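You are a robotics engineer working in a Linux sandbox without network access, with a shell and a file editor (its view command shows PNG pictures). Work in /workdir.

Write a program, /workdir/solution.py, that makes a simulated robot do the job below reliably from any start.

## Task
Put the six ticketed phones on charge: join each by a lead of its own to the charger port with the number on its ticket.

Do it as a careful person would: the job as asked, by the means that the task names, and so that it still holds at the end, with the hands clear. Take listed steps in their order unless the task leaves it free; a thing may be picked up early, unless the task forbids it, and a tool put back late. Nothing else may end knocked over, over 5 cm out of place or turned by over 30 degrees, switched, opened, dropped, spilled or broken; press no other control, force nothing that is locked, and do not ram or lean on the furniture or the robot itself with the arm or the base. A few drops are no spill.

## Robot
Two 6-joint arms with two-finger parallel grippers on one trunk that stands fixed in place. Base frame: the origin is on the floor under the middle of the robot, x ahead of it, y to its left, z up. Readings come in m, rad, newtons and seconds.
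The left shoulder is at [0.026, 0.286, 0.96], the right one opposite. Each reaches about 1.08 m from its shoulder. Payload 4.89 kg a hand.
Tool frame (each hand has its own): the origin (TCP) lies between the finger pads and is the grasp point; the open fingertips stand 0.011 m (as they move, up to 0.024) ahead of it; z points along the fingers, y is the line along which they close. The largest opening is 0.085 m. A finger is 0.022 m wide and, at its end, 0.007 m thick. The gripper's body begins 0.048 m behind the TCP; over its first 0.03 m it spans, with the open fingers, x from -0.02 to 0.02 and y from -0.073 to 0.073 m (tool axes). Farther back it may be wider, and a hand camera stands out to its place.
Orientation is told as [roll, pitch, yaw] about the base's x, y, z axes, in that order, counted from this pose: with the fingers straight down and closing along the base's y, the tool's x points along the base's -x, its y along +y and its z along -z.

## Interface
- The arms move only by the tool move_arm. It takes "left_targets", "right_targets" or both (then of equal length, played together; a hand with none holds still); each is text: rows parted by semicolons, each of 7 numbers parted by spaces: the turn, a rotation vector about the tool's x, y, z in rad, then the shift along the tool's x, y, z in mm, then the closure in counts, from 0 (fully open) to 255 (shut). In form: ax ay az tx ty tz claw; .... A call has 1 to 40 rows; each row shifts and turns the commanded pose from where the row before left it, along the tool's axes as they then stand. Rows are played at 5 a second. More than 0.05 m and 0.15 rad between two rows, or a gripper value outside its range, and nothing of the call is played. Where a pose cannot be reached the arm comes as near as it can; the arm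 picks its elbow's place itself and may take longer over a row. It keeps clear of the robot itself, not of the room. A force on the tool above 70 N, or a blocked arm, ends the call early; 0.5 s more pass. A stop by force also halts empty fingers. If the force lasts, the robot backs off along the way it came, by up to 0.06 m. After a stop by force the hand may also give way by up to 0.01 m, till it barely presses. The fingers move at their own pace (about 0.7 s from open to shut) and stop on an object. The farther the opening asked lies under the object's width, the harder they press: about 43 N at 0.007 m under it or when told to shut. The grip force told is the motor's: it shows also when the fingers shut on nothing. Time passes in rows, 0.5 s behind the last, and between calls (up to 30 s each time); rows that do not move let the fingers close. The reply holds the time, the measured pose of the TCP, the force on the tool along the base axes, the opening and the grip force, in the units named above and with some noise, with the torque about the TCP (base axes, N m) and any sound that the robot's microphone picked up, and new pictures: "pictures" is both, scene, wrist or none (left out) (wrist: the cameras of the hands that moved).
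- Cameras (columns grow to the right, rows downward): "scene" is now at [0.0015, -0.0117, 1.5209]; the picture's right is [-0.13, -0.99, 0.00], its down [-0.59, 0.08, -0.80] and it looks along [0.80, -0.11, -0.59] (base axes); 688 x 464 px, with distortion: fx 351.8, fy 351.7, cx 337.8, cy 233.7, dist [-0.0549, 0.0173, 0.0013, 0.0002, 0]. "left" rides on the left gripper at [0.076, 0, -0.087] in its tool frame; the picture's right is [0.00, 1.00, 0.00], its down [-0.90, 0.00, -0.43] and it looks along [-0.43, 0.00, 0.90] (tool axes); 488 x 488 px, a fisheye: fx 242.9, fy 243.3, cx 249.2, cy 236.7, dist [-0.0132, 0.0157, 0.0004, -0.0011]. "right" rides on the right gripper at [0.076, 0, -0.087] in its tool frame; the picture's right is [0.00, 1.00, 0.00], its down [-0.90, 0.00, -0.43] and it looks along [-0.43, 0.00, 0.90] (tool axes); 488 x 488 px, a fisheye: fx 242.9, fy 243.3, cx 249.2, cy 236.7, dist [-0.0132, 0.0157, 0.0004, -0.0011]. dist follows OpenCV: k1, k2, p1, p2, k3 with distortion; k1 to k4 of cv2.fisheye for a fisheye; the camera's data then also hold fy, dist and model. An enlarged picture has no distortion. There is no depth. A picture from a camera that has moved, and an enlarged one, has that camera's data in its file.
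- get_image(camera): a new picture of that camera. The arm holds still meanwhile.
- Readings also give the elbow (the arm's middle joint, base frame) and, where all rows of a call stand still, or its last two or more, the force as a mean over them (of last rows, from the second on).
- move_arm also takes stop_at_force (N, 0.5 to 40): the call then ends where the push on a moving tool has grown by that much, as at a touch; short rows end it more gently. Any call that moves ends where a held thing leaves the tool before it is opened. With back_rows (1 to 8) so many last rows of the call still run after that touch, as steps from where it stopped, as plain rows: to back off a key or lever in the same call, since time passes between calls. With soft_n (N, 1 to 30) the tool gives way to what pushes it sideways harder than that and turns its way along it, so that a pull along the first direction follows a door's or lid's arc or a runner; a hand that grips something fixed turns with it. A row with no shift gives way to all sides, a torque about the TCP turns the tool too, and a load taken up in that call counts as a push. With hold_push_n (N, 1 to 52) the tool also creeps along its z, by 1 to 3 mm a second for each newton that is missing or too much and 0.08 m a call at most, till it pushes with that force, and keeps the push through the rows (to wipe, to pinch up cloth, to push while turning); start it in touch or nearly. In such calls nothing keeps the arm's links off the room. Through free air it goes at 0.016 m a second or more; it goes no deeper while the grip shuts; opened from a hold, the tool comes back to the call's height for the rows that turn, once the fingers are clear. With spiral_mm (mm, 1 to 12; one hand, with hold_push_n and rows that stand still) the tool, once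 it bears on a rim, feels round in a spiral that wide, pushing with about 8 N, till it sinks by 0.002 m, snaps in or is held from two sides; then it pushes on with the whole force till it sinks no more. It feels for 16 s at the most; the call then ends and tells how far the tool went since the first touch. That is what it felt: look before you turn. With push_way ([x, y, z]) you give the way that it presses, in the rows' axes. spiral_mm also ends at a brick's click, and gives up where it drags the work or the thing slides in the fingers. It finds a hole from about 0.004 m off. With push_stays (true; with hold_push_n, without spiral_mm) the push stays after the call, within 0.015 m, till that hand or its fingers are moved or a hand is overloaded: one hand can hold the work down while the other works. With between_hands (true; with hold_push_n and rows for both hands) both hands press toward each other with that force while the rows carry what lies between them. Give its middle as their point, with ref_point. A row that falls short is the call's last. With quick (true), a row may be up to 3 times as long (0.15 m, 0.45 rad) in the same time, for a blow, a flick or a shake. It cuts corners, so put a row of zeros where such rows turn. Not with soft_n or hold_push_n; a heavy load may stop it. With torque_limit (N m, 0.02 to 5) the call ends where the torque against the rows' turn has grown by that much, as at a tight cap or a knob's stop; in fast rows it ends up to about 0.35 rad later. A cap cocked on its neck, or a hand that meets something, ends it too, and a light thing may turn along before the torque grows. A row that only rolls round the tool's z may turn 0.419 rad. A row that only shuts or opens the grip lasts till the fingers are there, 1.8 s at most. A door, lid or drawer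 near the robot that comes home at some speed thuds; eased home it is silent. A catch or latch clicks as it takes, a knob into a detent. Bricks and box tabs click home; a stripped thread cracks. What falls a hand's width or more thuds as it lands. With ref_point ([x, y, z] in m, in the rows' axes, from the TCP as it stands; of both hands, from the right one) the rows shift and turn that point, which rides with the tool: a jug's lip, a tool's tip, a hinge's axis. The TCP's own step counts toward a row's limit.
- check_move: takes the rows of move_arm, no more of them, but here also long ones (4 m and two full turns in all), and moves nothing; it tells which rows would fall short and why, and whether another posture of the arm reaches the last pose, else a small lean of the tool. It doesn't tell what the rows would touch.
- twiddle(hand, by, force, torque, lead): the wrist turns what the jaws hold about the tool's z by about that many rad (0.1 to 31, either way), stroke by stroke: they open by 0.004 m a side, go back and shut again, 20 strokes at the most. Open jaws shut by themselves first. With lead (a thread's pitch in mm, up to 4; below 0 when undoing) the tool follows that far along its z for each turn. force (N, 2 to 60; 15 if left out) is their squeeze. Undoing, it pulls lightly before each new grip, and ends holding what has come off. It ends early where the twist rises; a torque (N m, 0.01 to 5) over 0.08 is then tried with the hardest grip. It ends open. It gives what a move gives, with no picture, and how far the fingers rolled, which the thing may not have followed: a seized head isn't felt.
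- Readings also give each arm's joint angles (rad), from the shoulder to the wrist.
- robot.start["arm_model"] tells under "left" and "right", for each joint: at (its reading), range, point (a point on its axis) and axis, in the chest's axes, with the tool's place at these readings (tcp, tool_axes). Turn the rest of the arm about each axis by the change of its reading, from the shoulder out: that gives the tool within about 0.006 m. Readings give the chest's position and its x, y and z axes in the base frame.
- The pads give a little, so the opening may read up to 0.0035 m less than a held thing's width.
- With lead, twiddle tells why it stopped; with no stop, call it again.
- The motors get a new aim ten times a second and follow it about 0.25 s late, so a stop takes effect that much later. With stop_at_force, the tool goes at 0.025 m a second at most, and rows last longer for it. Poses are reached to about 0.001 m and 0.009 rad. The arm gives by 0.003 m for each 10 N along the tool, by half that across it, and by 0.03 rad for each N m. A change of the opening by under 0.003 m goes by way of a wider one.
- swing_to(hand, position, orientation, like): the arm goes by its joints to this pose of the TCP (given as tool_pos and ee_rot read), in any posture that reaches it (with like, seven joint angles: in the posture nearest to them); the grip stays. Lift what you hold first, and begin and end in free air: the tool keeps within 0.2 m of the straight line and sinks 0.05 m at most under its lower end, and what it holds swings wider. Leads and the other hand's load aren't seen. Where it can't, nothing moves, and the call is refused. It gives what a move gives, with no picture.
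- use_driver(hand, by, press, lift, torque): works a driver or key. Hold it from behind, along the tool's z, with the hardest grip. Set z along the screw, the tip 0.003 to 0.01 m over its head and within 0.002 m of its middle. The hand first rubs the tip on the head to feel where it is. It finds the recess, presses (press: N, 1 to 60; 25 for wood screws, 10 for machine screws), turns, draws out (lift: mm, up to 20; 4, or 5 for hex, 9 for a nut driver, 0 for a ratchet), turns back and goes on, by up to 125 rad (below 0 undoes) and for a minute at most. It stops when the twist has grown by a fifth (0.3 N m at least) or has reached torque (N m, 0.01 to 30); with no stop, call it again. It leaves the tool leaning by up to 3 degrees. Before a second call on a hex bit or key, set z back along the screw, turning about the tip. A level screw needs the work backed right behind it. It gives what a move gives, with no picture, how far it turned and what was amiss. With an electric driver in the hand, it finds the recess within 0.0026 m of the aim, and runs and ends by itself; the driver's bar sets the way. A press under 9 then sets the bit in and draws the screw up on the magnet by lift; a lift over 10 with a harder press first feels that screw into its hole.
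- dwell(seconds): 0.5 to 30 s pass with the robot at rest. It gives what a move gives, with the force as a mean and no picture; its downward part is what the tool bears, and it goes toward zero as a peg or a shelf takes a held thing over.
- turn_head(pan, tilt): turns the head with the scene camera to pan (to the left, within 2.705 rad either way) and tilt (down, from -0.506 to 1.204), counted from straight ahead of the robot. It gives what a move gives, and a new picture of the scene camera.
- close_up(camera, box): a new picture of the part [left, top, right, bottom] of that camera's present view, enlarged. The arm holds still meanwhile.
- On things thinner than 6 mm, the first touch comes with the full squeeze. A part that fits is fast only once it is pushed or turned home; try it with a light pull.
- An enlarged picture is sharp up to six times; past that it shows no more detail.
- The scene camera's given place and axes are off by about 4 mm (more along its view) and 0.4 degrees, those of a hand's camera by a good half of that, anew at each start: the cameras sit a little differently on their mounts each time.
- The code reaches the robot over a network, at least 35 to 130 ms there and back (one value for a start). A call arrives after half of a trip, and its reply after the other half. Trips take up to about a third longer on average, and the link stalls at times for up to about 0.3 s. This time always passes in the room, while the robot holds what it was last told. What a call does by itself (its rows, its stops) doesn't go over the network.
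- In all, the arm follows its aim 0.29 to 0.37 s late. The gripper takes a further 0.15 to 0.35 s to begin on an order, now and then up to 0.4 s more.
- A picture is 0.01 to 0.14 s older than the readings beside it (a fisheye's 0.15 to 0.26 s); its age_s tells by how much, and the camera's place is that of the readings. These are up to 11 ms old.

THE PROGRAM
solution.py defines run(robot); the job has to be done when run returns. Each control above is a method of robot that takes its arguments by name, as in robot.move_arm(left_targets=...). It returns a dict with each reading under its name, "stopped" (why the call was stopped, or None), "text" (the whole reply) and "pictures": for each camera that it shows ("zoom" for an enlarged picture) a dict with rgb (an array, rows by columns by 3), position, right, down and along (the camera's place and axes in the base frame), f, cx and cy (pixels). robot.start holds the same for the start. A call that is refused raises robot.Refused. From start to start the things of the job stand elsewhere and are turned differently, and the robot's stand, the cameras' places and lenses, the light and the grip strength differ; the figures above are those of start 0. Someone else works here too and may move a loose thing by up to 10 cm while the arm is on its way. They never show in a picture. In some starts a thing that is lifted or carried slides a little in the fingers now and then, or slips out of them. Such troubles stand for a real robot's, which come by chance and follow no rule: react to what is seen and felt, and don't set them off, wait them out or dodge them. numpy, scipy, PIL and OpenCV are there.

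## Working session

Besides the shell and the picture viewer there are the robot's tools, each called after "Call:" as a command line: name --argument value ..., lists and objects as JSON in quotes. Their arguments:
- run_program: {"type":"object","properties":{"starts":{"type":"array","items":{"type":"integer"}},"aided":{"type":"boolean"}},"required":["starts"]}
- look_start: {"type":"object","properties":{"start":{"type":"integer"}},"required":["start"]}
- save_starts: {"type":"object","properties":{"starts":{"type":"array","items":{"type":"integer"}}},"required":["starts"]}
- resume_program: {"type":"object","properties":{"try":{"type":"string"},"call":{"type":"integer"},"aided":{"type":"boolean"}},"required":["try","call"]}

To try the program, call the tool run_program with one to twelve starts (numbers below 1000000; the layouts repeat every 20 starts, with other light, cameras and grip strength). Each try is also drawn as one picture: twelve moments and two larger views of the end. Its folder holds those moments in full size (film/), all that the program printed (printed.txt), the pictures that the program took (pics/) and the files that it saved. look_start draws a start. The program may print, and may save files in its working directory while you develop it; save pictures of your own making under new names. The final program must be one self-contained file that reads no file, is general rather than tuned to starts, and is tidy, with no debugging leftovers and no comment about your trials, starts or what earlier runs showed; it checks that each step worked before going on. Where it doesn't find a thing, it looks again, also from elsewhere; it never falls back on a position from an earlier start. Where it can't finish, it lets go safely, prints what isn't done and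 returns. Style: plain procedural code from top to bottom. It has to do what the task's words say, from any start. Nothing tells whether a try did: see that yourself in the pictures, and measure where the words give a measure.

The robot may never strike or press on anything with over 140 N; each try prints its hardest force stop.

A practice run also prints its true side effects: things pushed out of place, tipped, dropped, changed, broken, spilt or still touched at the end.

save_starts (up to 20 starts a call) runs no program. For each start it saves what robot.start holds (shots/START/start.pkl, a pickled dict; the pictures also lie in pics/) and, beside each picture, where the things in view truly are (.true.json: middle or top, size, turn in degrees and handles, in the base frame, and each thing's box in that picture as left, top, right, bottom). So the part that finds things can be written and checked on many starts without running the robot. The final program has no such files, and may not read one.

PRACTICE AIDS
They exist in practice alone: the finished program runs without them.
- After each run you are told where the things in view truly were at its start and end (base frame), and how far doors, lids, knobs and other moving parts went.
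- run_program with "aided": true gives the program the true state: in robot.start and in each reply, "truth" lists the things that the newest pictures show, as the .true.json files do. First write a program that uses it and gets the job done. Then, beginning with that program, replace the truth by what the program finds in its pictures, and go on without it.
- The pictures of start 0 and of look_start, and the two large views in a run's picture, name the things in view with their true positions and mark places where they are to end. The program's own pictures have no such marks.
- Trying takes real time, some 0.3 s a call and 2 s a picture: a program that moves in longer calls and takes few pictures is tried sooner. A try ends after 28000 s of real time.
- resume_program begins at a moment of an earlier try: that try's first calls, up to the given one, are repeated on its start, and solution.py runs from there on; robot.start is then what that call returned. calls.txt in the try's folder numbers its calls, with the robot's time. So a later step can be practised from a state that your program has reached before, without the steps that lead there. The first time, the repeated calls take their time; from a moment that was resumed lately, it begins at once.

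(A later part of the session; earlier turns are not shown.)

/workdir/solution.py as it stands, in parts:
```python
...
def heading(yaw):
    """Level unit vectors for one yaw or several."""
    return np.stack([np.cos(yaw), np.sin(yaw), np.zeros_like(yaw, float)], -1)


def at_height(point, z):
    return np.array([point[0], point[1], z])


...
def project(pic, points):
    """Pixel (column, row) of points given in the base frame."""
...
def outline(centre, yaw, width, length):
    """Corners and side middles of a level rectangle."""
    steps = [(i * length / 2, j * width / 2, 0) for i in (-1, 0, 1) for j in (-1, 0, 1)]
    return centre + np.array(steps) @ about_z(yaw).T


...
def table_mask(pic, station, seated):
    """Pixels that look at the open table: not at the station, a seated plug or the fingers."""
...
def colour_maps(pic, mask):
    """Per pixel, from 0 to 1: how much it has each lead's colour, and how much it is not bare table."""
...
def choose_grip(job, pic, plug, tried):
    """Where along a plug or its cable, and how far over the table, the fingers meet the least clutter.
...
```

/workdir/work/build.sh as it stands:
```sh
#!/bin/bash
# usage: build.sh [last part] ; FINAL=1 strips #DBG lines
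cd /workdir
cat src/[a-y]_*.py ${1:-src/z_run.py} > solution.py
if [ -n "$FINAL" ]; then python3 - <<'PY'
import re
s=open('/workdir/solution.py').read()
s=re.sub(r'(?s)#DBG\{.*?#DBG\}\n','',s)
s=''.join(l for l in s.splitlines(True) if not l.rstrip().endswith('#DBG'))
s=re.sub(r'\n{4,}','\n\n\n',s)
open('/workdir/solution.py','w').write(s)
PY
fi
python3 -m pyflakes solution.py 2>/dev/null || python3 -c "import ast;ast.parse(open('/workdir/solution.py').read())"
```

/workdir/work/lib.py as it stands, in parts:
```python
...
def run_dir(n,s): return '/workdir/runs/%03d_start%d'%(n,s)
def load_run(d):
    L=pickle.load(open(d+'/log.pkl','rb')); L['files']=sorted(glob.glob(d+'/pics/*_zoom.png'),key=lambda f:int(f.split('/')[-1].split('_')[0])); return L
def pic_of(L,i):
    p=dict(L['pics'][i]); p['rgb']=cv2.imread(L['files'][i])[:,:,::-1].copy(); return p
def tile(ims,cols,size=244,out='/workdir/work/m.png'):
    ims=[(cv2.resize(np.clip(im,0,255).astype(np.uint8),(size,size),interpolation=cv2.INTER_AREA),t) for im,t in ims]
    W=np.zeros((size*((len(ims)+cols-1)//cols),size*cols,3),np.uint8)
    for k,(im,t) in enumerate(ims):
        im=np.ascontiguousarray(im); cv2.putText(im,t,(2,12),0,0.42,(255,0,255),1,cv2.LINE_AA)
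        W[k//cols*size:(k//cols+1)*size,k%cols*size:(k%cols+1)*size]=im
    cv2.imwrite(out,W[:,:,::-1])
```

```bash
cd /workdir && cat src/f_search.py src/g_grip.py
```

```text
# ================================================================ looking for a plug
def rise(job, arm):
    """Rows that lift the tool straight up to where it clears everything on the table."""
    height = job["station"]["origin"][2] + TRAVEL_HEIGHT
    return leg_rows(arm, at_height(arm["pos"], height), step=0.03) if arm["pos"][2] < height - 0.005 else []


def change_hand(job, hand):
    """Park the arm that is at work, unless it is the one wanted."""
    if job["hand"] not in (None, hand):
        arm = job["arms"][job["hand"]]
        play(job["robot"], arm, rise(job, arm) + leg_rows(arm, PARK[arm["hand"]], tool_axes(0)))
    job["hand"] = hand
    return job["arms"].get(hand)


def take_arm(job, *places):
    """The arm that reaches all these places most easily."""
    def reach(hand):
        far = max(np.linalg.norm(place[:2] - job["arms"][hand]["column"]) for place in places)
        return far - (0.05 if hand == job["hand"] and far < 0.86 else 0)

    return change_hand(job, min(HANDS, key=reach))


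def table_picture(job, arm, target, yaw, wide, hide_seated=True):
    """A picture of the table round a target from above, with its colour maps."""
    distance, lean, size, back = (0.26, 0.3, 0.24, 0) if wide else (0.18, 0.18, 0.125, 0.016)
    target, axes = at_height(target, job["station"]["origin"][2]), tool_axes(yaw)
    rows = rise(job, arm) + leg_rows(arm, viewing_place(arm, target, axes, distance, lean), axes)
    play(job["robot"], arm, rows + still_rows(arm, 2))
    pic = hand_picture(job["robot"], arm, outline(target - back * heading(yaw), yaw, size, size))
    seated = [(end["kind"], end["socket"]) for end in job["ends"] if end["seated"] and hide_seated]
    pic["mask"] = table_mask(pic, job["station"], seated)
    pic["maps"] = colour_maps(pic, pic["mask"])
    event("wide" if wide else "close", pic["index"], seated)  #DBG
    return pic


def note_plugs(job, pic, colours):
    """Update where the loose plugs of these colours lie and how they can be gripped. Gives those seen."""
    def near(end, plug, distance):
        return end["seen"] is not None and np.linalg.norm(end["seen"]["centre"] - plug["centre"]) < distance

    seen = []
    for colour in colours:
        ends = [end for end in job["ends"] if end["colour"] == colour and not end["seated"]]
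        found = find_plugs(pic, colour, job["station"]["origin"][2]) if ends else []
        gains = np.zeros((len(ends), len(found) + 2))
        for i, end in enumerate(ends):
            for j, fits in enumerate(found):
                plug = fits[end["kind"]]
                gains[i, j] = plug["score"] - 0.7 + 0.25 * near(end, plug, 0.025)
                if len(ends) == 1:
                    gains[i, j] += 0.1
                else:
                    partner = ends[1 - i]
                    gains[i, j] += plug["score"] - fits[partner["kind"]]["score"] - 0.3 * near(partner, plug, 0.012)
        for i, j in zip(*linear_sum_assignment(-gains)):
            if gains[i, j] > 0:
                plug = found[j][ends[i]["kind"]]
                ends[i]["seen"] = dict(plug, grip=choose_grip(job, pic, plug, ends[i]["tried"]))
                seen.append((colour, plug["kind"]))
                event("seen", pic["index"], colour, plug["kind"], ends[i]["seen"], gains[i, j])  #DBG
    return seen


def search_places(station):
    return [in_base(station, x, y, 0) for x in (-0.1, -0.2) for y in (-0.28, -0.09, 0.09, 0.28)]


def survey(job):
    """Look over the table for the loose plugs."""
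    for number, place in enumerate(search_places(job["station"])):
        if number < 4 or not all(end["seen"] for end in job["ends"]):
            note_plugs(job, table_picture(job, take_arm(job, place), place, job["station"]["yaw"], True), LEADS)


def hand_yaw(job, yaw):
    """The tool's yaw for a plug with this heading: the same, or the opposite if it points back."""
    turn = wrap(yaw - job["station"]["yaw"])
    return job["station"]["yaw"] + (turn if abs(turn) < 2.0 else wrap(turn + np.pi))


def look_closely(job, end, goal):
    """Hover over a plug until it lies square under the camera. Gives the arm, or None if it is not there."""
    for _ in range(3):
        guess = end["seen"]
        arm = take_arm(job, guess["centre"] + 0.03 * heading(guess["yaw"]), goal)
        arm["claw"] = claw_for(PLUGS[end["kind"]]["width"] + 2 * FINGER_PLAY)
        pic = table_picture(job, arm, guess["centre"], hand_yaw(job, guess["yaw"]), False)
        if (end["colour"], end["kind"]) not in note_plugs(job, pic, [end["colour"]]):
            return None
        plug = end["seen"]
        if np.linalg.norm(plug["centre"] - guess["centre"]) < 0.014 and abs(wrap(plug["yaw"] - guess["yaw"])) < 0.6:
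            break
    return arm


def locate(job, end, goal):
    """Look for a plug where it was last seen, then round that place, then all over the table.
    Gives the arm that hovers over it, or None."""
    arm = look_closely(job, end, goal) if end["seen"] else None
    last = end["seen"]["centre"] if end["seen"] else end["row"]
    for place in [last] + sorted(search_places(job["station"]), key=lambda place: np.linalg.norm(place - last)):
        if arm:
            break
        note("search", end["colour"], end["kind"])  #DBG
        pic = table_picture(job, take_arm(job, place, goal), place, job["station"]["yaw"], True)
        if (end["colour"], end["kind"]) in note_plugs(job, pic, LEADS):
            arm = look_closely(job, end, goal)
    return arm


# ================================================================ gripping and moving things
def opening_of(arm):
    return arm["reply"][arm["hand"] + "_opening"]


def holds(arm):
    return opening_of(arm) > 0.0008 and arm["claw"] == SHUT


def let_go(job, arm, opening):
    arm["claw"] = claw_for(opening)
    play(job["robot"], arm, still_rows(arm))
    play(job["robot"], arm, rise(job, arm) or still_rows(arm))


def pinch(job, arm, tips, yaw, width, leeway):
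    """Lower the fingertips to a point, astride a thing this wide, and shut them. They may stop up to
    leeway too high. True if they then hold something; if not, the hand is left free and up."""
    robot, place = job["robot"], tips + [0, 0, FINGERTIP]
    arm["claw"] = claw_for(width + 2 * FINGER_PLAY)
    above = at_height(place, job["station"]["origin"][2] + TRAVEL_HEIGHT - 0.007)
    play(robot, arm, leg_rows(arm, above, tool_axes(yaw)))
    if not arm["reply"]["stopped"]:
        play(robot, arm, leg_rows(arm, place + [0, 0, 0.011], step=0.008), stop_at_force=3)
        trim(robot, arm, place + [0, 0, 0.011], [0.0025, 0.0013, 0.002])
    if not arm["reply"]["stopped"]:
        play(robot, arm, leg_rows(arm, place, count=4), stop_at_force=3)
        trim(robot, arm, place, [0.004, 0.004, 0.0009])
    short = measured_pose(arm["reply"], arm["hand"])[0] - place
    note("pinch", 1000 * short)  #DBG
    if np.linalg.norm(short[:2]) < 0.006 and short[2] < leeway:
        arm["claw"] = SHUT
        play(robot, arm, still_rows(arm))
        note("opening", 1000 * opening_of(arm), arm["reply"][arm["hand"] + "_grip_force"])  #DBG
        if holds(arm):
            return True
    let_go(job, arm, width + 2 * FINGER_PLAY)
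    return False


def grasp(job, arm, plug):
    """Take a loose plug by its chosen grip. Gives how it is held, or None: the body's middle in the tool's
    frame, the tool's turn from the station's heading at which the plug has that heading, and whether the
    hold is fit for plugging in."""
    grip, shape, station = plug["grip"], PLUGS[plug["kind"]], job["station"]
    tips = at_height(grip["point"], station["origin"][2] + grip["lift"])
    yaw = hand_yaw(job, grip["yaw"])
    height = CABLE_WIDTH if grip["width"] == CABLE_WIDTH else shape["height"]
    if not pinch(job, arm, tips, yaw, grip["width"], height - grip["lift"] - 0.0008):
        return None
    pos, axes = measured_pose(arm["reply"], arm["hand"])
    middle = axes.T @ (plug["centre"] - pos)
    middle[1] = (axes.T @ (plug["centre"] - grip["point"]))[1]
    deep = pos[2] - FINGERTIP - tips[2] < 0.002
    return dict(middle=middle, turn=wrap(yaw - station["yaw"]) - wrap(plug["yaw"] - station["yaw"]),
                true=grip["true"] and deep and -0.002 < opening_of(arm) - shape["width"] < 0.0012)


def carry(job, arm, place, axes):
    """Take the held plug over the cables to above a place; true if it got there and is still held."""
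    height = job["station"]["origin"][2] + CARRY_HEIGHT
    rows = leg_rows(arm, at_height(arm["pos"], height), step=0.015)
    rows += leg_rows(arm, at_height(place, height), axes, step=0.025)
#DBG{
    if FAULTS and RNG[0].random() < FAULTS:
        k = int(RNG[0].integers(2, len(rows) + 1))
        note("SLIP", k, len(rows))
        job["robot"].move_arm(**{arm["hand"] + "_targets": ";".join(rows[:k])}, stop_at_force=6)
        job["robot"].move_arm(**{arm["hand"] + "_targets": "0 0 0 0 0 0 180"})
        r = job["robot"].move_arm(**{arm["hand"] + "_targets": "0 0 0 0 0 0 180;0 0 0 0 0 0 180;0 0 0 0 0 0 255;0 0 0 0 0 0 255;0 0 0 0 0 0 255"})
        arm["reply"] = r
        arm["pos"], arm["axes"] = measured_pose(r, arm["hand"])
        return False
#DBG}
    play(job["robot"], arm, rows, stop_at_force=6)
    return holds(arm) and not arm["reply"]["stopped"]


def put_down(job, arm, height):
    """Lower what is held until the tool is at a height or it touches, and leave it there."""
    if holds(arm):
        play(job["robot"], arm, leg_rows(arm, at_height(arm["pos"], height), step=0.003), stop_at_force=3)
    let_go(job, arm, opening_of(arm) + 2 * FINGER_PLAY)


def lay_down(job, arm, end, hold, spot):
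    """Put the held plug on the table, pointing at the station, with its cable trailing behind it."""
    plug, yaw = end["seen"], job["station"]["yaw"]
    turn = np.clip(hold["turn"], -1.7, 1.7)
    axes = tool_axes(yaw + turn)
    place = at_height(spot, plug["centre"][2]) - axes @ hold["middle"]
    if holds(arm) and carry(job, arm, place - 0.02 * heading(yaw), axes):
        play(job["robot"], arm, leg_rows(arm, place + [0, 0, 0.012], step=0.012), stop_at_force=6)
    centre = at_height(arm["pos"] + arm["axes"] @ hold["middle"], plug["centre"][2])
    end["seen"] = dict(plug, centre=centre, yaw=yaw + turn - hold["turn"])
    put_down(job, arm, place[2])


def move_cable(job, arm, point, yaw, shift, lift):
    """Pick a cable up at a point and put it down a little way off."""
    if pinch(job, arm, at_height(point, job["station"]["origin"][2] + 0.0003), yaw, CABLE_WIDTH, 0.0025):
        start = arm["pos"]
        rows = leg_rows(arm, start + [0, 0, lift], step=0.008)
        play(job["robot"], arm, rows + leg_rows(arm, start + shift + [0, 0, lift], step=0.008), stop_at_force=4)
        put_down(job, arm, start[2] + 0.003)


def uncover(job, arm, end):
    """Move aside the cable that lies on a plug; false if it is not free to be moved."""
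    plug, station = end["seen"], job["station"]
    pic = table_picture(job, arm, plug["centre"], station["yaw"], True)
    points = flat_grid(plug["centre"], plug["yaw"], 0.02, 0.028, 0.001)
    shares = {colour: look_up(pic["maps"][colour], pic, points) for colour in LEADS if colour != end["colour"]}
    colour = max(shares, key=lambda colour: shares[colour].sum())
    others = [other for other in job["ends"] if other["colour"] == colour]
    if shares[colour].sum() < 15 or any(other["seated"] for other in others):
        return False
    keep_off = [(plug["centre"], 0.02)] + [(other["seen"]["centre"], 0.07) for other in others if other["seen"]]
    found = cable_grip(job, pic, colour, plug["centre"], keep_off)
    if found is None:
        return False
    point, yaw = found
    across = heading(yaw + np.pi / 2)
    side = (np.average(points.reshape(-1, 3), 0, shares[colour].ravel()) - plug["centre"]) @ across
    note("UNCOVER", end["colour"], end["kind"], colour, 1000 * in_station(station, point), float(yaw), 1000 * side)  #DBG
    move_cable(job, arm, point, yaw, np.copysign(0.04, side) * across, 0.025)
    return True


def draw_out(job, end):
    """Draw a lead a little way along its cable, to bring a plug that hides or is wedged into the open."""
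    station = job["station"]
    last = end["seen"]["centre"] if end["seen"] else end["row"]
    middle = in_base(station, -0.11, in_station(station, last)[1], 0)
    arm = take_arm(job, middle, last)
    keep_off = [(last, 0.035)] + [(other["socket"], 0.11) for other in job["ends"]
                                  if other["colour"] == end["colour"] and other["seated"]]
    pic = table_picture(job, arm, middle, station["yaw"], True)
    found = cable_grip(job, pic, end["colour"], last, keep_off + end["drawn"][-1:])
    if found:
        point, yaw = found
        end["drawn"].append((point, 0.03))
        shift = np.copysign(0.04, (point - last) @ heading(yaw)) * heading(yaw)
        if in_station(station, last + shift)[0] < -0.17:
            shift = 0.04 * heading(station["yaw"])
        note("DRAW", end["colour"], end["kind"], 1000 * in_station(station, point), float(yaw))  #DBG
        move_cable(job, arm, point, yaw, shift, 0.02)
    else:
        end["drawn"] = []


def take_up(job, arm, end):
    """Grip the plug under the hand, or work it free first. Gives how it is held, or None."""
    plug = end["seen"]
    grip = plug["grip"]
    note("GRIP", end["colour"], end["kind"], arm["hand"], 1000 * in_station(job["station"], plug["centre"])[:2], float(plug["yaw"]), "s%.0f l%.0f t%d c%.0f cov%d" % (1000 * grip["shift"], 1000 * grip["lift"], grip["true"], grip["cost"], grip["covered"]))  #DBG
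    end["uncovering"] = grip["covered"] and not end["uncovering"]
    if end["uncovering"] and uncover(job, arm, end):
        return None
    if grip["cost"] > 85:
        end["tried"] = []
        draw_out(job, end)
        return None
    hold = grasp(job, arm, plug)
    end["tried"] = [] if hold else end["tried"] + [grip]
    overhung = any(other["seated"] and np.linalg.norm(other["socket"] - plug["centre"]) < 0.05
                   for other in job["ends"])
    if hold and grip["shift"] < -0.015 and (grip["covered"] or overhung):
        back = arm["pos"] - 0.03 * heading(grip["yaw"]) + [0, 0, 0.005]
        play(job["robot"], arm, leg_rows(arm, back, step=0.006), stop_at_force=3)
    return hold
```

```bash
cd /workdir && cat src/h_insert.py src/z_run.py; cat work/lib.py work/odd.py work/show.py
```

```text
# ================================================================ plugging in
def pops_heard(job):
    return sum(arm["pops"] for arm in job["arms"].values())


#DBG{
def gap_to_home(job, arm, end, hold):
    pos, axes = measured_pose(arm["reply"], arm["hand"])
    note("gap", 1000 * (about_z(job["station"]["yaw"]).T @ (end["socket"] - pos - axes @ hold["middle"]) - [BODY_LENGTH / 2, 0, 0]))
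#DBG}


def push(job, arm):
    """Push forward with a limited force until the tool goes no farther; true if something snapped in."""
    snapped = False
    for rows in (9, 4, 4, 4):
        before = measured_pose(arm["reply"], arm["hand"])[0]
        reply = play(job["robot"], arm, still_rows(arm, rows), hold_push_n=PUSH_FORCE, push_way=[-1, 0, 0])
        snapped |= "snap" in reply["text"]
        moved = np.linalg.norm(measured_pose(reply, arm["hand"])[0] - before)
        if reply["stopped"] or not holds(arm) or moved < 0.0008:
            break
    return snapped


def ease_off(job, arm, opening):
    """Take the push off a seated plug and leave it."""
    force, ahead = np.array(arm["reply"][arm["hand"] + "_force"]), heading(job["station"]["yaw"])
    play(job["robot"], arm, leg_rows(arm, arm["pos"] + 0.7 * ARM_GIVE * (force @ ahead) * ahead))
    let_go(job, arm, opening)


def insert(job, arm, end, hold):
    """Carry the held plug to its socket and push it home; true once it has snapped in."""
    robot, shape, yaw = job["robot"], PLUGS[end["kind"]], job["station"]["yaw"]
    axes, ahead = tool_axes(yaw), heading(yaw)
    tip = hold["middle"] - [BODY_LENGTH / 2 + shape["metal"][0], 0, 0]
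    if not carry(job, arm, end["socket"] - 0.008 * ahead - axes @ tip, axes):
        return False
#DBG{
    pos, ax = measured_pose(arm["reply"], arm["hand"])
    event("inhand", hand_picture(robot, arm, outline(pos + ax @ hold["middle"], yaw, 0.04, 0.05))["index"], end["colour"], end["kind"], hold)
#DBG}
    end["offers"] += 1
    for side, up in AIMS[(end["offers"] - 1) % 2]:
        aim = end["socket"] + about_z(yaw) @ [-0.0065, side, up + shape["aim_over"]]
        play(robot, arm, leg_rows(arm, aim - axes @ tip, axes, step=0.006), stop_at_force=4)
        trim(robot, arm, aim, [0.002, 0.0006, 0.0007], tip)
        pos, turned = measured_pose(arm["reply"], arm["hand"])
        if not holds(arm) or np.linalg.norm(aim - pos - turned @ tip) > 0.004:
            return False
        gap_to_home(job, arm, end, hold)  #DBG
        snapped = push(job, arm)
        gap_to_home(job, arm, end, hold)  #DBG
        if snapped and holds(arm):
            return True
        back = arm["pos"] + ahead * (ahead @ (aim - axes @ tip - arm["pos"]))
        play(robot, arm, leg_rows(arm, back, step=0.005))
    return False


def press_home(job, arm, plug):
    """Take a plug that is in its socket by the boot and push it."""
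    boot = plug["centre"] - (BODY_LENGTH + FINGER_WIDTH + 0.005) / 2 * heading(plug["yaw"]) - [0, 0, 0.006]
    if pinch(job, arm, boot, job["station"]["yaw"], BOOT_WIDTH, 0.004):
        push(job, arm)
        ease_off(job, arm, BOOT_WIDTH + 2 * FINGER_PLAY)


def check_seat(job, end):
    """Look at a plug in its socket, and press it home if it stands out more than at the first look.
    One that has left its socket counts as loose again; that takes less proof after a pop was heard."""
    arm, yaw = change_hand(job, end["hand"]), job["station"]["yaw"]
    for presses in range(3):
        pic = table_picture(job, arm, end["socket"] - 0.024 * heading(yaw), yaw, False, hide_seated=False)
        plug, out = seat_of(job, pic, end)
        if end["first_look"] is None:
            end["first_look"] = np.clip(out, -0.002, 0.001)
        end["out"] = out - end["first_look"]
        note("SEAT", pic["index"], end["colour"], end["kind"], plug["score"], 1000 * out, 1000 * end["out"], float(np.degrees(wrap(plug["yaw"] - yaw))))  #DBG
        least = 0.6 if pops_heard(job) > end["pops"] else 0.35
        if plug["score"] < least or out > PLUGS[end["kind"]]["metal"][0] - 0.001:
            below = at_height(end["socket"] - 0.03 * heading(yaw), end["seen"]["centre"][2])
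            end.update(seated=False, seen=dict(end["seen"], centre=below, yaw=yaw))
            return
        if presses == 2 or end["out"] < 0.0007 * (1 + presses):
            end["pops"] = pops_heard(job)
            return
        press_home(job, arm, plug)


def check_seats(job):
    seated = [end for end in job["ends"] if end["seated"]]
    for end in sorted(seated, key=lambda end: (end["hand"] != job["hand"], end["socket"][1])):
        check_seat(job, end)


# ================================================================ keeping the loose plugs in order
def crowding(job, end, spot):
    """How much the other plugs are in the way of a plug laid at a spot."""
    yaw = job["station"]["yaw"]
    others = [other["socket"] - 0.02 * heading(yaw) if other["seated"] else other["seen"]["centre"]
              for other in job["ends"] if other is not end and other["seen"]]
    gaps = np.abs((np.reshape(others, (-1, 3)) - spot) @ about_z(yaw))
    return float(np.sum(ramp(gaps[:, 1], 0.034, 0.02) * ramp(gaps[:, 0], 0.055, 0.04)))


def row_spot(job, end):
    """A plug's place in the row, or the nearest one that has room."""
    left = heading(job["station"]["yaw"] + np.pi / 2)
    spots = [end["row"] + shift * left for shift in np.arange(-14, 15) * 0.004]
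    return min(spots, key=lambda spot: crowding(job, end, spot) + 8 * np.linalg.norm(spot - end["row"]))


def in_row(job, end):
    """Whether a plug lies at its place in the row; less is asked of one whose cable keeps pulling it off."""
    plug = end["seen"]
    return (plug is not None and np.linalg.norm((plug["centre"] - end["row"])[:2]) < 0.014 + 0.012 * end["laid"]
            and abs(wrap(plug["yaw"] - job["station"]["yaw"])) < 0.6 + 0.2 * end["laid"])


def ready(job, end):
    return in_row(job, end) and end["seen"]["grip"]["true"] and not end["seen"]["grip"]["covered"]


def trouble(job, end, waiting):
    """How awkward it is to put this plug into the row now: by its grip, the room there, and the waiting
    plugs on which its cable would come to lie. Plugs that lie far back and near the hand go first."""
    plug = end["seen"]
    if plug is None:
        return 200 + 30 * end["moves"]
    start = end["row"][:2]
    line = (plug["centre"] - 0.08 * heading(plug["yaw"]))[:2] - start
    harm = 0
    for other in waiting:
        if other is not end and other["seen"]:
            offset = other["seen"]["centre"][:2] - start
            nearest = np.clip(offset @ line / (line @ line), 0, 1) * line
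            harm += ramp(np.linalg.norm(offset - nearest), 0.035, 0.015)
    way = np.linalg.norm((job["arms"][job["hand"]]["pos"] - plug["centre"])[:2])
    return (min(plug["grip"]["cost"], 90) + 80 * crowding(job, end, end["row"]) + 25 * harm + 30 * end["moves"]
            + 60 * in_station(job["station"], plug["centre"])[0] + 40 * way)


def review(job, end, places):
    """Look at the table round some places after a change there. A plug that lies at its place in the
    row and cannot be gripped well is given another."""
    station = job["station"]
    x, y, _ = in_station(station, np.mean(places, 0))
    place = in_base(station, min(x, -0.09), y, 0)
    pic = table_picture(job, job["arms"][job["hand"]], place, station["yaw"], True)
    if (end["colour"], end["kind"]) in note_plugs(job, pic, LEADS) and in_row(job, end) and not ready(job, end):
        end["row"] = roomy_spot(job, pic, end)
        note("NEWSPOT", end["colour"], end["kind"], 1000 * in_station(station, end["row"]))  #DBG


def handle(job, end, due):
    """Take one step with a loose plug: into its socket if it is due and well held, else into the row."""
    expected = end["seen"]["grip"]["cost"] if end["seen"] else np.inf
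    arm = locate(job, end, end["socket"] if due else end["row"])
    if arm is None:
        end["moves"] += 2
        draw_out(job, end)
        return
    origin = end["seen"]["centre"]
    end["moves"] += 0.25
    if not due and ready(job, end):
        return
    if end["seen"]["grip"]["cost"] > expected + 15 and not end["reviewed"]:
        end["reviewed"] = True
        review(job, end, [origin])
        return
    end.update(moves=end["moves"] + 0.75, reviewed=False)
    hold = take_up(job, arm, end)
    if hold and due and hold["true"] and insert(job, arm, end, hold):
        ease_off(job, arm, PLUGS[end["kind"]]["width"] + 0.004)
        end.update(seated=True, hand=arm["hand"], pops=pops_heard(job), first_look=None)
        check_seat(job, end)
        return
    if hold:
        lay_down(job, arm, end, hold, row_spot(job, end))
        end["laid"] += 1
    review(job, end, [origin, end["seen"]["centre"], end["seen"]["centre"]])


# ================================================================ the job
def set_up(job):
    """Find the station, measure it with both hand cameras and find the phones' sockets."""
    robot, arms = job["robot"], job["arms"]
    play_both(robot, arms, {hand: leg_rows(arms[hand], PARK[hand], tool_axes(0)) for hand in HANDS})
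    station = job["station"] = find_station(robot)
    if station is None:
        return False
    sightings, station["sockets"] = [], []
    for hand, phone_y in zip(HANDS, (PHONE_Y[:3], PHONE_Y[3:])):
        change_hand(job, hand)
        if not any(calibrate(robot, arms, station, hand, sightings) for _ in range(2)):
            return False
        station["sockets"] += find_phone_sockets(robot, arms[hand], station, phone_y)
    return True


def assign_leads(job):
    """Give the leads to the phones in the order in which they lie, and sort the plugs so that the inner
    leads come first: then no plug has to be fetched from under a lead that is already in."""
    station = job["station"]
    across = {colour: np.mean([in_station(station, end["seen"]["centre"])[1] for end in job["ends"]
                               if end["colour"] == colour and end["seen"]] or [0]) for colour in LEADS}
    colours = sorted(LEADS, key=lambda colour: -across[colour])
    for end in job["ends"]:
        phone = colours.index(end["colour"])
        y, end["ticket"] = PHONE_Y[phone], station["tickets"][phone]
        end["turn"] = (abs(y), -y, end["kind"] == "large")
        if end["kind"] == "small":
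            end["socket"] = station["sockets"][phone]
        else:
            port = station["port_numbers"].index(end["ticket"])
            end["socket"] = in_base(station, 0, PORT_Y[port], PLUGS["large"]["socket_z"])
            y -= np.copysign(0.04, y)
        end["row"] = in_base(station, ROW_X, y, 0)
    job["ends"].sort(key=lambda end: end["turn"])


def charge_phones(job):
    """Lay the plugs in a row in front of the phones, where no cable can come to lie on them, and seat them
    in turn. The seats are checked again whenever a plug is heard to come out, and at the end."""
    survey(job)
    assign_leads(job)
    checked = False
    while True:
        loose = [end for end in job["ends"] if not end["seated"] and end["moves"] < MOST_MOVES]
        waiting = [end for end in loose if end["moves"] < 6 and not ready(job, end)]
#DBG{
        if FAULTS and not loose and not job.get("pulled"):
            job["pulled"] = True
            end = job["ends"][int(RNG[0].integers(12))]
            if end["seated"]:
                arm, yaw = change_hand(job, end["hand"]), job["station"]["yaw"]
                pic = table_picture(job, arm, end["socket"] - 0.024 * heading(yaw), yaw, False, hide_seated=False)
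                note("SLIP pull", end["colour"], end["kind"])
                if pinch(job, arm, end["socket"] - 0.0375 * heading(yaw) - [0, 0, 0.006], yaw, BOOT_WIDTH, 0.004):
                    play(job["robot"], arm, leg_rows(arm, arm["pos"] - 0.02 * heading(yaw), step=0.003))
                    let_go(job, arm, 0.013)
#DBG}
        if not checked and (not loose or any(end["seated"] and end["pops"] < pops_heard(job) for end in job["ends"])):
            check_seats(job)
            checked = True
        elif not loose:
            return
        elif any(end is not loose[0] for end in waiting):
            note("PICK", [(e["colour"], e["kind"][0], round(trouble(job, e, waiting))) for e in waiting])  #DBG
            handle(job, min(waiting, key=lambda end: trouble(job, end, waiting)), False)
            checked = False
        else:
            handle(job, loose[0], True)
            checked = False


def withdraw(job):
    """Put down whatever is still held and park the arm."""
    if job["hand"]:
        arm = job["arms"][job["hand"]]
        note_reply(arm, job["robot"].dwell(seconds=0.5))
        if holds(arm):
            put_down(job, arm, job["station"]["origin"][2] + FINGERTIP + 0.001)
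    change_hand(job, None)


def run(robot):
    ends = [dict(colour=colour, kind=kind, seen=None, seated=False, tried=[], drawn=[], moves=0, laid=0, offers=0,
                 uncovering=False, reviewed=False) for colour in LEADS for kind in PLUGS]
    arms = {hand: new_arm(robot.start, hand) for hand in HANDS}
    job = dict(robot=robot, arms=arms, hand=None, station=None, ends=ends)
    RNG[0] = np.random.default_rng(int(robot.start["pictures"]["scene"]["rgb"].sum()))  #DBG
    try:
        if set_up(job):
            charge_phones(job)
        else:
            print("The charger and the phones could not be found and measured.")
    except robot.Refused as refusal:
        print("A call was refused:", refusal)
#DBG{
    except Exception:
        import traceback
        traceback.print_exc()
    dump(job)
#DBG}
    withdraw(job)
    for end in ends:
        if not end["seated"] or end["out"] > 0.002:
            print("Not done: the %s plug of the %s lead is not home in its socket." % (end["kind"], end["colour"]))
import sys,pickle,glob,re; sys.path[:0]=['/workdir/work','/workdir']
import numpy as np, cv2
np.set_printoptions(suppress=True,linewidth=200,precision=2)
def run_dir(n,s): return '/workdir/runs/%03d_start%d'%(n,s)
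def load_run(d):
    L=pickle.load(open(d+'/log.pkl','rb')); L['files']=sorted(glob.glob(d+'/pics/*_zoom.png'),key=lambda f:int(f.split('/')[-1].split('_')[0])); return L
def pic_of(L,i):
    p=dict(L['pics'][i]); p['rgb']=cv2.imread(L['files'][i])[:,:,::-1].copy(); return p
def tile(ims,cols,size=244,out='/workdir/work/m.png'):
    ims=[(cv2.resize(np.clip(im,0,255).astype(np.uint8),(size,size),interpolation=cv2.INTER_AREA),t) for im,t in ims]
    W=np.zeros((size*((len(ims)+cols-1)//cols),size*cols,3),np.uint8)
    for k,(im,t) in enumerate(ims):
        im=np.ascontiguousarray(im); cv2.putText(im,t,(2,12),0,0.42,(255,0,255),1,cv2.LINE_AA)
        W[k//cols*size:(k//cols+1)*size,k%cols*size:(k%cols+1)*size]=im
    cv2.imwrite(out,W[:,:,::-1])
# odd.py RUN [starts]: prints only what is out of the ordinary
import sys,glob,re
run=int(sys.argv[1]); starts=sys.argv[2:] or sorted((d.split('start')[-1] for d in glob.glob('/workdir/runs/%03d_start*'%run)),key=int)
for s in starts:
    L=open('/workdir/runs/%03d_start%s/log.txt'%(run,s)).read().split('\n')
    out=[];t=0;g=0;n=0;snaps=0
    for l in L:
        if l.startswith('  mv'):
            t=float(l.split()[2])
            if 'stopped' in l: out.append('%d STOP%s'%(t,'!' if '70 N' in l else ''))
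            h=re.findall(r"heard: ([^']*)",l)
            snaps+= h==['snap']
            if h and h!=['snap']: out.append('%d %s'%(t,h))
        elif l.startswith('GRIP'):
            g+=1
            if not re.search(r't1 c\d cov0',l): out.append('%d %s'%(t,re.sub(r'\s+',' ',l[5:])))
            last=l
        elif l.startswith('opening'):
            o=float(l.split()[1])
            if not(11.9<o<13.2 or 15.5<o<16.5): out.append('o%.1f'%o)
        elif l.startswith('SEAT'):
            m=re.match(r'SEAT (\d+) (\w+) (\w+) (\S+) \[\s*(\S+)\s+(\S+?)\s*\] (\S+)',l)
            sc,x,tu=float(m[4]),float(m[5])+(m[3]=='small'),float(m[7])
            if sc<0.7 or x>1.3 or abs(tu)>4: out.append('%d %s'%(t,l))
        elif l.startswith(('search','UNCOVER','DRAW','LINED','SLIP','INHAND!','REFUSED')): out.append('%d %s'%(t,re.sub(r'\s+',' ',l)[:60]))
        elif l.startswith('gap'): n+=1
    print('==',s,'grips',g,'pushes',n//2,'snaps',snaps); print(' | '.join(out))
# show.py RUN START kinds(comma)|all [first last [cols size]] ; first/last = picture index, or with a 't' prefix robot time
from lib import *
d=run_dir(int(sys.argv[1]),int(sys.argv[2])); L=load_run(d); kinds=sys.argv[3].split(',')
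T=[float(l.split()[1]) for l in open(d+'/calls.txt') if 'close_up' in l]
args=sys.argv[4:]+['0','999','7','244'][len(sys.argv)-4:]
a,b=[int(np.searchsorted(T,float(x[1:]))) if x[0]=='t' else int(x) for x in args[:2]]; cols,size=int(args[2]),int(args[3])
ims=[];done=set()
for e in L['events']:
    if (e[0] in kinds or kinds==['all']) and isinstance(e[1],int) and a<=e[1]<=b and e[1] not in done:
        done.add(e[1]); ims.append((pic_of(L,e[1])['rgb'],'%d t%d %s %s'%(e[1],T[e[1]],e[0],' '.join(x for x in e[2:4] if isinstance(x,str)))))
tile(ims,cols,size); print(len(ims))
```

```bash
cd /workdir && work/build.sh && cat > work/t12.py <<'EOF'
# offline: choose_grip on run pictures. usage: t12.py RUN START [first last]
from lib import *
import solution as S, time
run,start=int(sys.argv[1]),int(sys.argv[2]); a,b=(int(sys.argv[3]),int(sys.argv[4])) if len(sys.argv)>3 else (0,999)
L=load_run(run_dir(run,start)); st=L['job']['station']
kind_of={e[1]:(e[0],e[2]) for e in L['events'] if e[0] in('wide','close')}
ims=[];cache={}
for e in L['events']:
    if e[0]!='seen' or not a<=e[1]<=b or kind_of[e[1]][0]!='close': continue
    i=e[1]
    pic=pic_of(L,i); seated=kind_of[i][1]
    pic['mask']=S.table_mask(pic,st,seated); pic['maps']=S.colour_maps(pic,pic['mask'])
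    job=dict(station=st,ends=[dict(seated=True,socket=s) for k,s in seated])
    plug=e[4]; t=time.time(); g=S.choose_grip(job,pic,plug,[]); t=time.time()-t
    o=plug['grip']
    print(i,e[2],e[3],'old s%.0f l%.0f c%.0f'%(1000*o['shift'],1000*o['lift'],o['cost']),'new s%.0f l%.1f t%d c%.0f cov%d n%d'%(1000*g['shift'],1000*g['lift'],g['true'],g['cost'],g['covered'],len(g['course'])),'%.2fs'%t)
    if g['cost']>5 or o['cost']>5:
        im=pic['rgb'].copy()
        for p,_ in g['course']: cv2.circle(im,tuple(int(v) for v in S.project(pic,p)),3,(255,255,0),-1)
        c=S.at_height(g['point'],st['origin'][2]+.003)
        for sgn in(-1,1):
            cc=c+sgn*S.heading(g['yaw']+np.pi/2)*(g['width']/2+S.FINGER_PLAY+.0035)
            q=S.project(pic,S.outline(cc,g['yaw'],.007,.022)[[0,2,8,6]]).astype(np.int32); cv2.polylines(im,[q],True,(0,255,255),2)
        ims.append((im,'%d %s %s c%.0f t%d'%(i,e[2],e[3][0],g['cost'],g['true'])))
if ims: tile(ims[:20],5,300)
EOF
cd work && python3 t12.py 10 25
```

```text
18 white small old s-5 l1 c0 new s-5 l1.0 t1 c0 cov0 n14 0.06s
20 red large old s-5 l1 c0 new s-5 l1.0 t1 c0 cov0 n14 0.06s
22 black small old s-5 l1 c0 new s-5 l1.0 t1 c0 cov0 n15 0.07s
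24 black large old s-5 l1 c0 new s-5 l1.0 t1 c0 cov0 n15 0.06s
26 grey small old s-5 l1 c0 new s-5 l1.0 t1 c0 cov0 n14 0.05s
28 green small old s-5 l1 c0 new s-5 l1.0 t1 c0 cov0 n15 0.05s
30 grey large old s-5 l4 c19 new s-5 l4.2 t0 c19 cov0 n15 0.06s
32 blue small old s-5 l1 c0 new s-5 l1.0 t1 c0 cov0 n14 0.08s
34 blue large old s-5 l1 c0 new s-5 l1.0 t1 c0 cov0 n15 0.07s
36 red small old s-5 l1 c0 new s-5 l1.0 t1 c0 cov0 n15 0.08s
38 white small old s-5 l1 c0 new s-5 l1.0 t1 c0 cov0 n13 0.07s
38 white large old s-5 l1 c0 new s-5 l1.0 t1 c0 cov0 n14 0.06s
40 green large old s-29 l1 c36 new s-32 l0.3 t0 c26 cov1 n14 0.05s
43 green large old s-3 l1 c10 new s-3 l1.0 t1 c11 cov0 n14 0.05s
45 grey small old s14 l1 c26 new s-44 l0.3 t0 c78 cov0 n14 0.09s
46 grey small old s14 l1 c44 new s-47 l0.3 t0 c81 cov0 n14 0.09s
47 grey small old s14 l1 c44 new s-47 l0.3 t0 c83 cov0 n14 0.09s
50 green small old s-5 l1 c0 new s-5 l1.0 t1 c0 cov0 n14 0.05s
52 grey small old s14 l1 c44 new s-47 l0.3 t0 c85 cov0 n14 0.05s
55 green small old s-5 l1 c0 new s-5 l1.0 t1 c0 cov0 n14 0.05s
57 grey small old s14 l1 c48 new s-47 l0.3 t0 c91 cov0 n13 0.07s
60 green small old s-5 l1 c0 new s-5 l1.0 t1 c0 cov0 n15 0.06s
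62 black small old s-5 l1 c0 new s-5 l1.0 t1 c0 cov0 n15 0.08s
62 black large old s-5 l1 c0 new s-5 l1.0 t1 c0 cov0 n15 0.09s
64 black large old s-5 l1 c0 new s-5 l1.0 t1 c0 cov0 n15 0.06s
66 blue small old s-5 l1 c0 new s-5 l1.0 t1 c0 cov0 n15 0.07s
66 blue large old s-5 l1 c0 new s-5 l1.0 t1 c0 cov0 n16 0.09s
68 blue large old s-5 l1 c0 new s-5 l1.0 t1 c0 cov0 n15 0.07s
70 red small old s-5 l1 c0 new s-5 l1.0 t1 c0 cov0 n14 0.07s
70 red large old s-5 l1 c0 new s-5 l1.0 t1 c0 cov0 n11 0.08s
72 red large old s-5 l1 c0 new s-5 l1.0 t1 c0 cov0 n16 0.07s
74 grey small old s15 l1 c47 new s-47 l0.3 t0 c92 cov0 n13 0.07s
75 grey small old s15 l1 c68 new s-47 l0.3 t0 c95 cov0 n13 0.08s
76 grey small old s6 l1 c70 new s-50 l0.3 t0 c86 cov0 n14 0.08s
77 grey small old s15 l1 c88 new s-50 l0.3 t0 c88 cov0 n14 0.08s
79 grey small old s15 l1 c26 new s-47 l0.3 t0 c91 cov0 n14 0.11s
80 grey small old s15 l1 c44 new s-47 l0.3 t0 c97 cov0 n13 0.09s
81 grey small old s-5 l1 c0 new s-5 l1.0 t1 c0 cov0 n12 0.10s
81 grey large old s-5 l1 c0 new s-5 l1.0 t1 c0 cov0 n2 0.07s
82 grey small old s-21 l1 c20 new s-22 l1.0 t0 c20 cov0 n23 0.14s
82 grey large old s-5 l1 c0 new s-5 l1.0 t1 c0 cov0 n14 0.10s
84 white small old s-5 l1 c0 new s-5 l1.0 t1 c0 cov0 n14 0.10s
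84 white large old s-5 l1 c0 new s-5 l1.0 t1 c0 cov0 n14 0.09s
86 white large old s-5 l1 c0 new s-5 l1.0 t1 c0 cov0 n14 0.08s
88 green small old s-5 l1 c0 new s-5 l1.0 t1 c0 cov0 n16 0.12s
90 green large old s-4 l1 c0 new s-3 l1.0 t1 c1 cov0 n8 0.10s
91 green large old s-4 l1 c0 new s-3 l1.0 t1 c1 cov0 n14 0.08s
104 grey small old s-5 l1 c0 new s-5 l1.0 t1 c0 cov0 n10 0.10s
105 grey small old s-5 l1 c0 new s-5 l1.0 t1 c0 cov0 n14 0.09s
```

View /workdir/work/m.png

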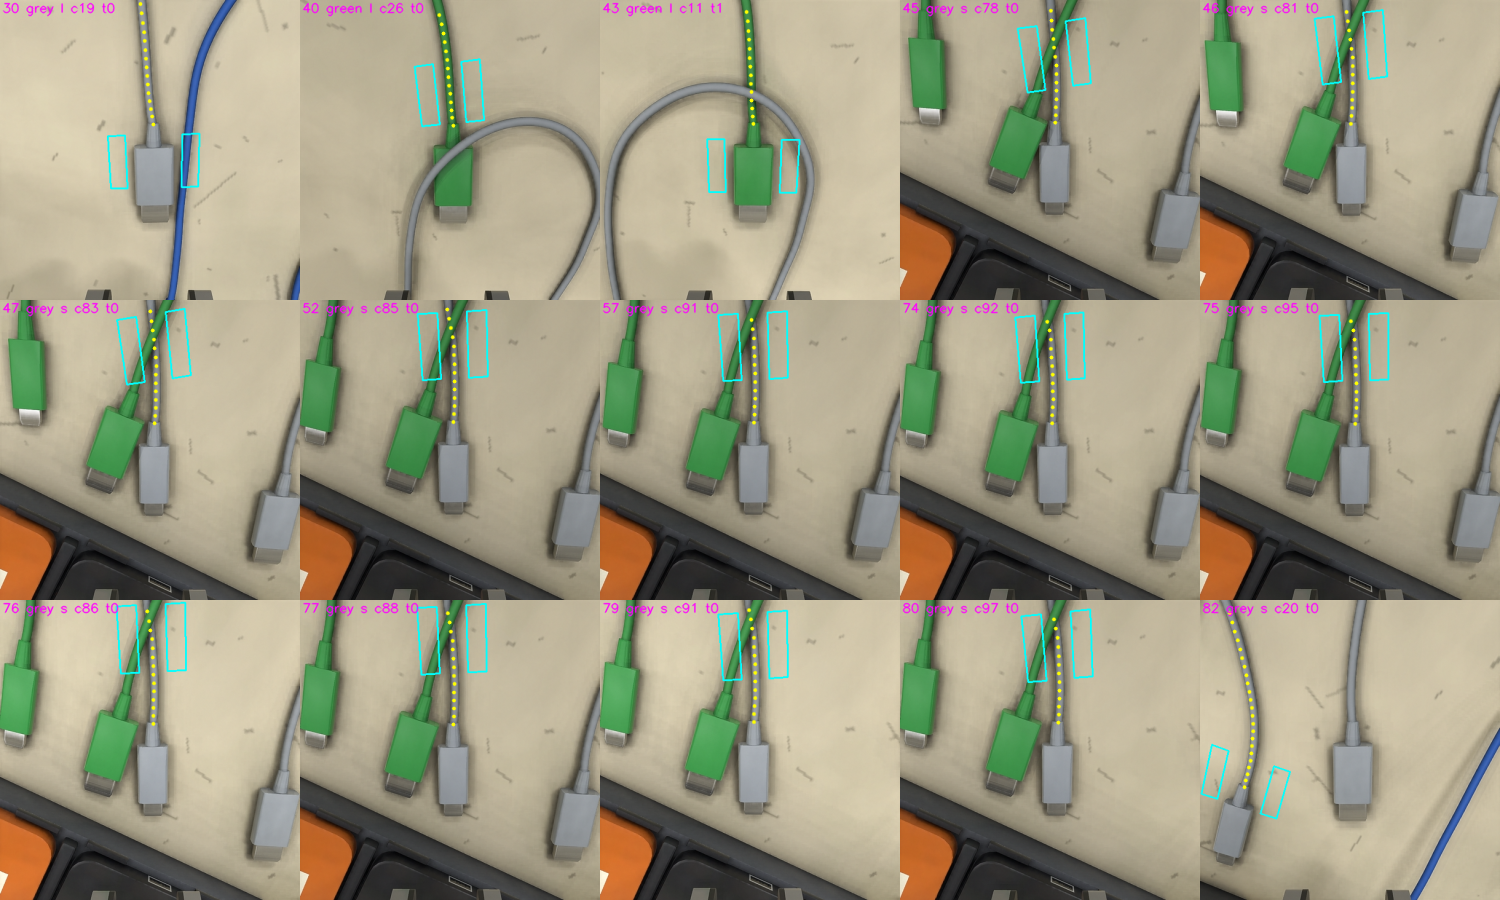

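```bash
cd /workdir/work && python3 t12.py 10 39 | awk '$0 !~ /t1 c0 cov0/' && cp m.png m1.png && python3 t12.py 10 33 | awk '$0 !~ /t1 c0 cov0/' && python3 -c "
import cv2,numpy as np
a,b=cv2.imread('m1.png'),cv2.imread('m.png'); cv2.imwrite('m.png',np.vstack([a,b]))"
```

```text
28 white large old s-5 l4 c16 new s-5 l4.2 t0 c16 cov0 n13 0.07s
36 grey large old s-5 l4 c17 new s-5 l4.2 t0 c18 cov0 n15 0.07s
38 blue small old s-5 l4 c17 new s-5 l4.2 t0 c17 cov0 n15 0.07s
40 blue small old s-10 l4 c23 new s-10 l4.2 t0 c32 cov0 n8 0.07s
40 blue large old s-29 l1 c173 new s-50 l0.3 t0 c134 cov0 n16 0.09s
43 blue small old s-10 l4 c22 new s-10 l4.2 t0 c24 cov0 n8 0.07s
43 blue large old s3 l1 c31 new s2 l1.0 t0 c50 cov0 n16 0.09s
45 blue large old s-8 l1 c2 new s-8 l1.0 t1 c2 cov0 n16 0.10s
47 grey small old s-24 l1 c24 new s-24 l1.0 t0 c22 cov0 n13 0.07s
51 grey small old s-24 l1 c24 new s-26 l1.0 t0 c22 cov0 n13 0.06s
59 black large old s13 l1 c53 new s-32 l0.3 t0 c54 cov0 n13 0.10s
61 black small old s-3 l1 c17 new s1 l1.0 t0 c25 cov0 n8 0.08s
71 grey small old s-23 l1 c26 new s-24 l1.0 t0 c24 cov0 n13 0.08s
75 grey small old s-23 l1 c27 new s-24 l1.0 t0 c24 cov0 n13 0.08s
91 blue large old s-3 l1 c13 new s0 l1.0 t0 c30 cov0 n11 0.10s
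93 blue large old s-10 l1 c2 new s-10 l1.0 t1 c2 cov0 n18 0.09s
94 blue large old s-10 l4 c16 new s-10 l1.0 t1 c2 cov0 n15 0.09s
95 blue large old s-18 l1 c18 new s-9 l1.0 t1 c2 cov0 n15 0.09s
102 grey small old s-21 l1 c25 new s-20 l1.0 t0 c30 cov0 n15 0.09s
114 grey small old s-6 l1 c0 new s-7 l1.0 t1 c1 cov0 n3 0.09s
115 grey large old s8 l1 c22 new s3 l1.0 t0 c60 cov0 n1 0.09s
32 grey large old s-5 l4 c17 new s-5 l4.2 t0 c16 cov0 n18 0.09s
33 grey large old s-5 l4 c17 new s-5 l4.2 t0 c17 cov0 n14 0.08s
35 blue small old s-6 l1 c0 new s-7 l1.0 t1 c1 cov0 n14 0.10s
37 blue large old s-5 l4 c17 new s-5 l4.2 t0 c18 cov0 n19 0.09s
38 blue large old s-5 l4 c18 new s-5 l4.2 t0 c18 cov0 n14 0.07s
41 blue large old s-5 l4 c18 new s-5 l4.2 t0 c18 cov0 n14 0.07s
47 grey small old s-10 l1 c2 new s-10 l1.0 t1 c8 cov0 n14 0.08s
47 grey large old s-3 l1 c11 new s-3 l1.0 t1 c13 cov0 n14 0.07s
64 black small old s-3 l1 c10 new s-3 l1.0 t1 c14 cov0 n5 0.08s
66 black small old s-4 l1 c0 new s-3 l1.0 t1 c1 cov0 n15 0.08s
68 black large old s-17 l1 c18 new s-17 l1.0 t0 c20 cov0 n16 0.09s
71 black large old s-29 l1 c76 new s-44 l0.3 t0 c106 cov0 n14 0.11s
74 black large old s-29 l1 c76 new s-44 l0.3 t0 c106 cov0 n15 0.09s
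77 black large old s-3 l1 c7 new s1 l1.0 t0 c15 cov0 n15 0.09s
82 blue small old s-5 l1 c22 new s-25 l1.0 t0 c24 cov0 n17 0.08s
83 blue small old s12 l1 c22 new s-25 l1.0 t0 c25 cov0 n14 0.07s
84 blue small old s-25 l1 c22 new s-25 l1.0 t0 c22 cov0 n14 0.07s
90 red small old s-8 l4 c17 new s-8 l4.2 t0 c17 cov0 n17 0.08s
91 red small old s-20 l1 c26 new s-16 l1.0 t0 c32 cov0 n14 0.07s
92 red small old s17 l1 c23 new s-47 l0.3 t0 c68 cov0 n14 0.08s
92 red large old s12 l1 c40 new s-44 l0.3 t0 c66 cov0 n16 0.08s
95 red large old s-25 l1 c44 new s-25 l1.0 t0 c66 cov0 n23 0.10s
96 red large old s-25 l1 c28 new s-25 l1.0 t0 c30 cov0 n14 0.10s
```

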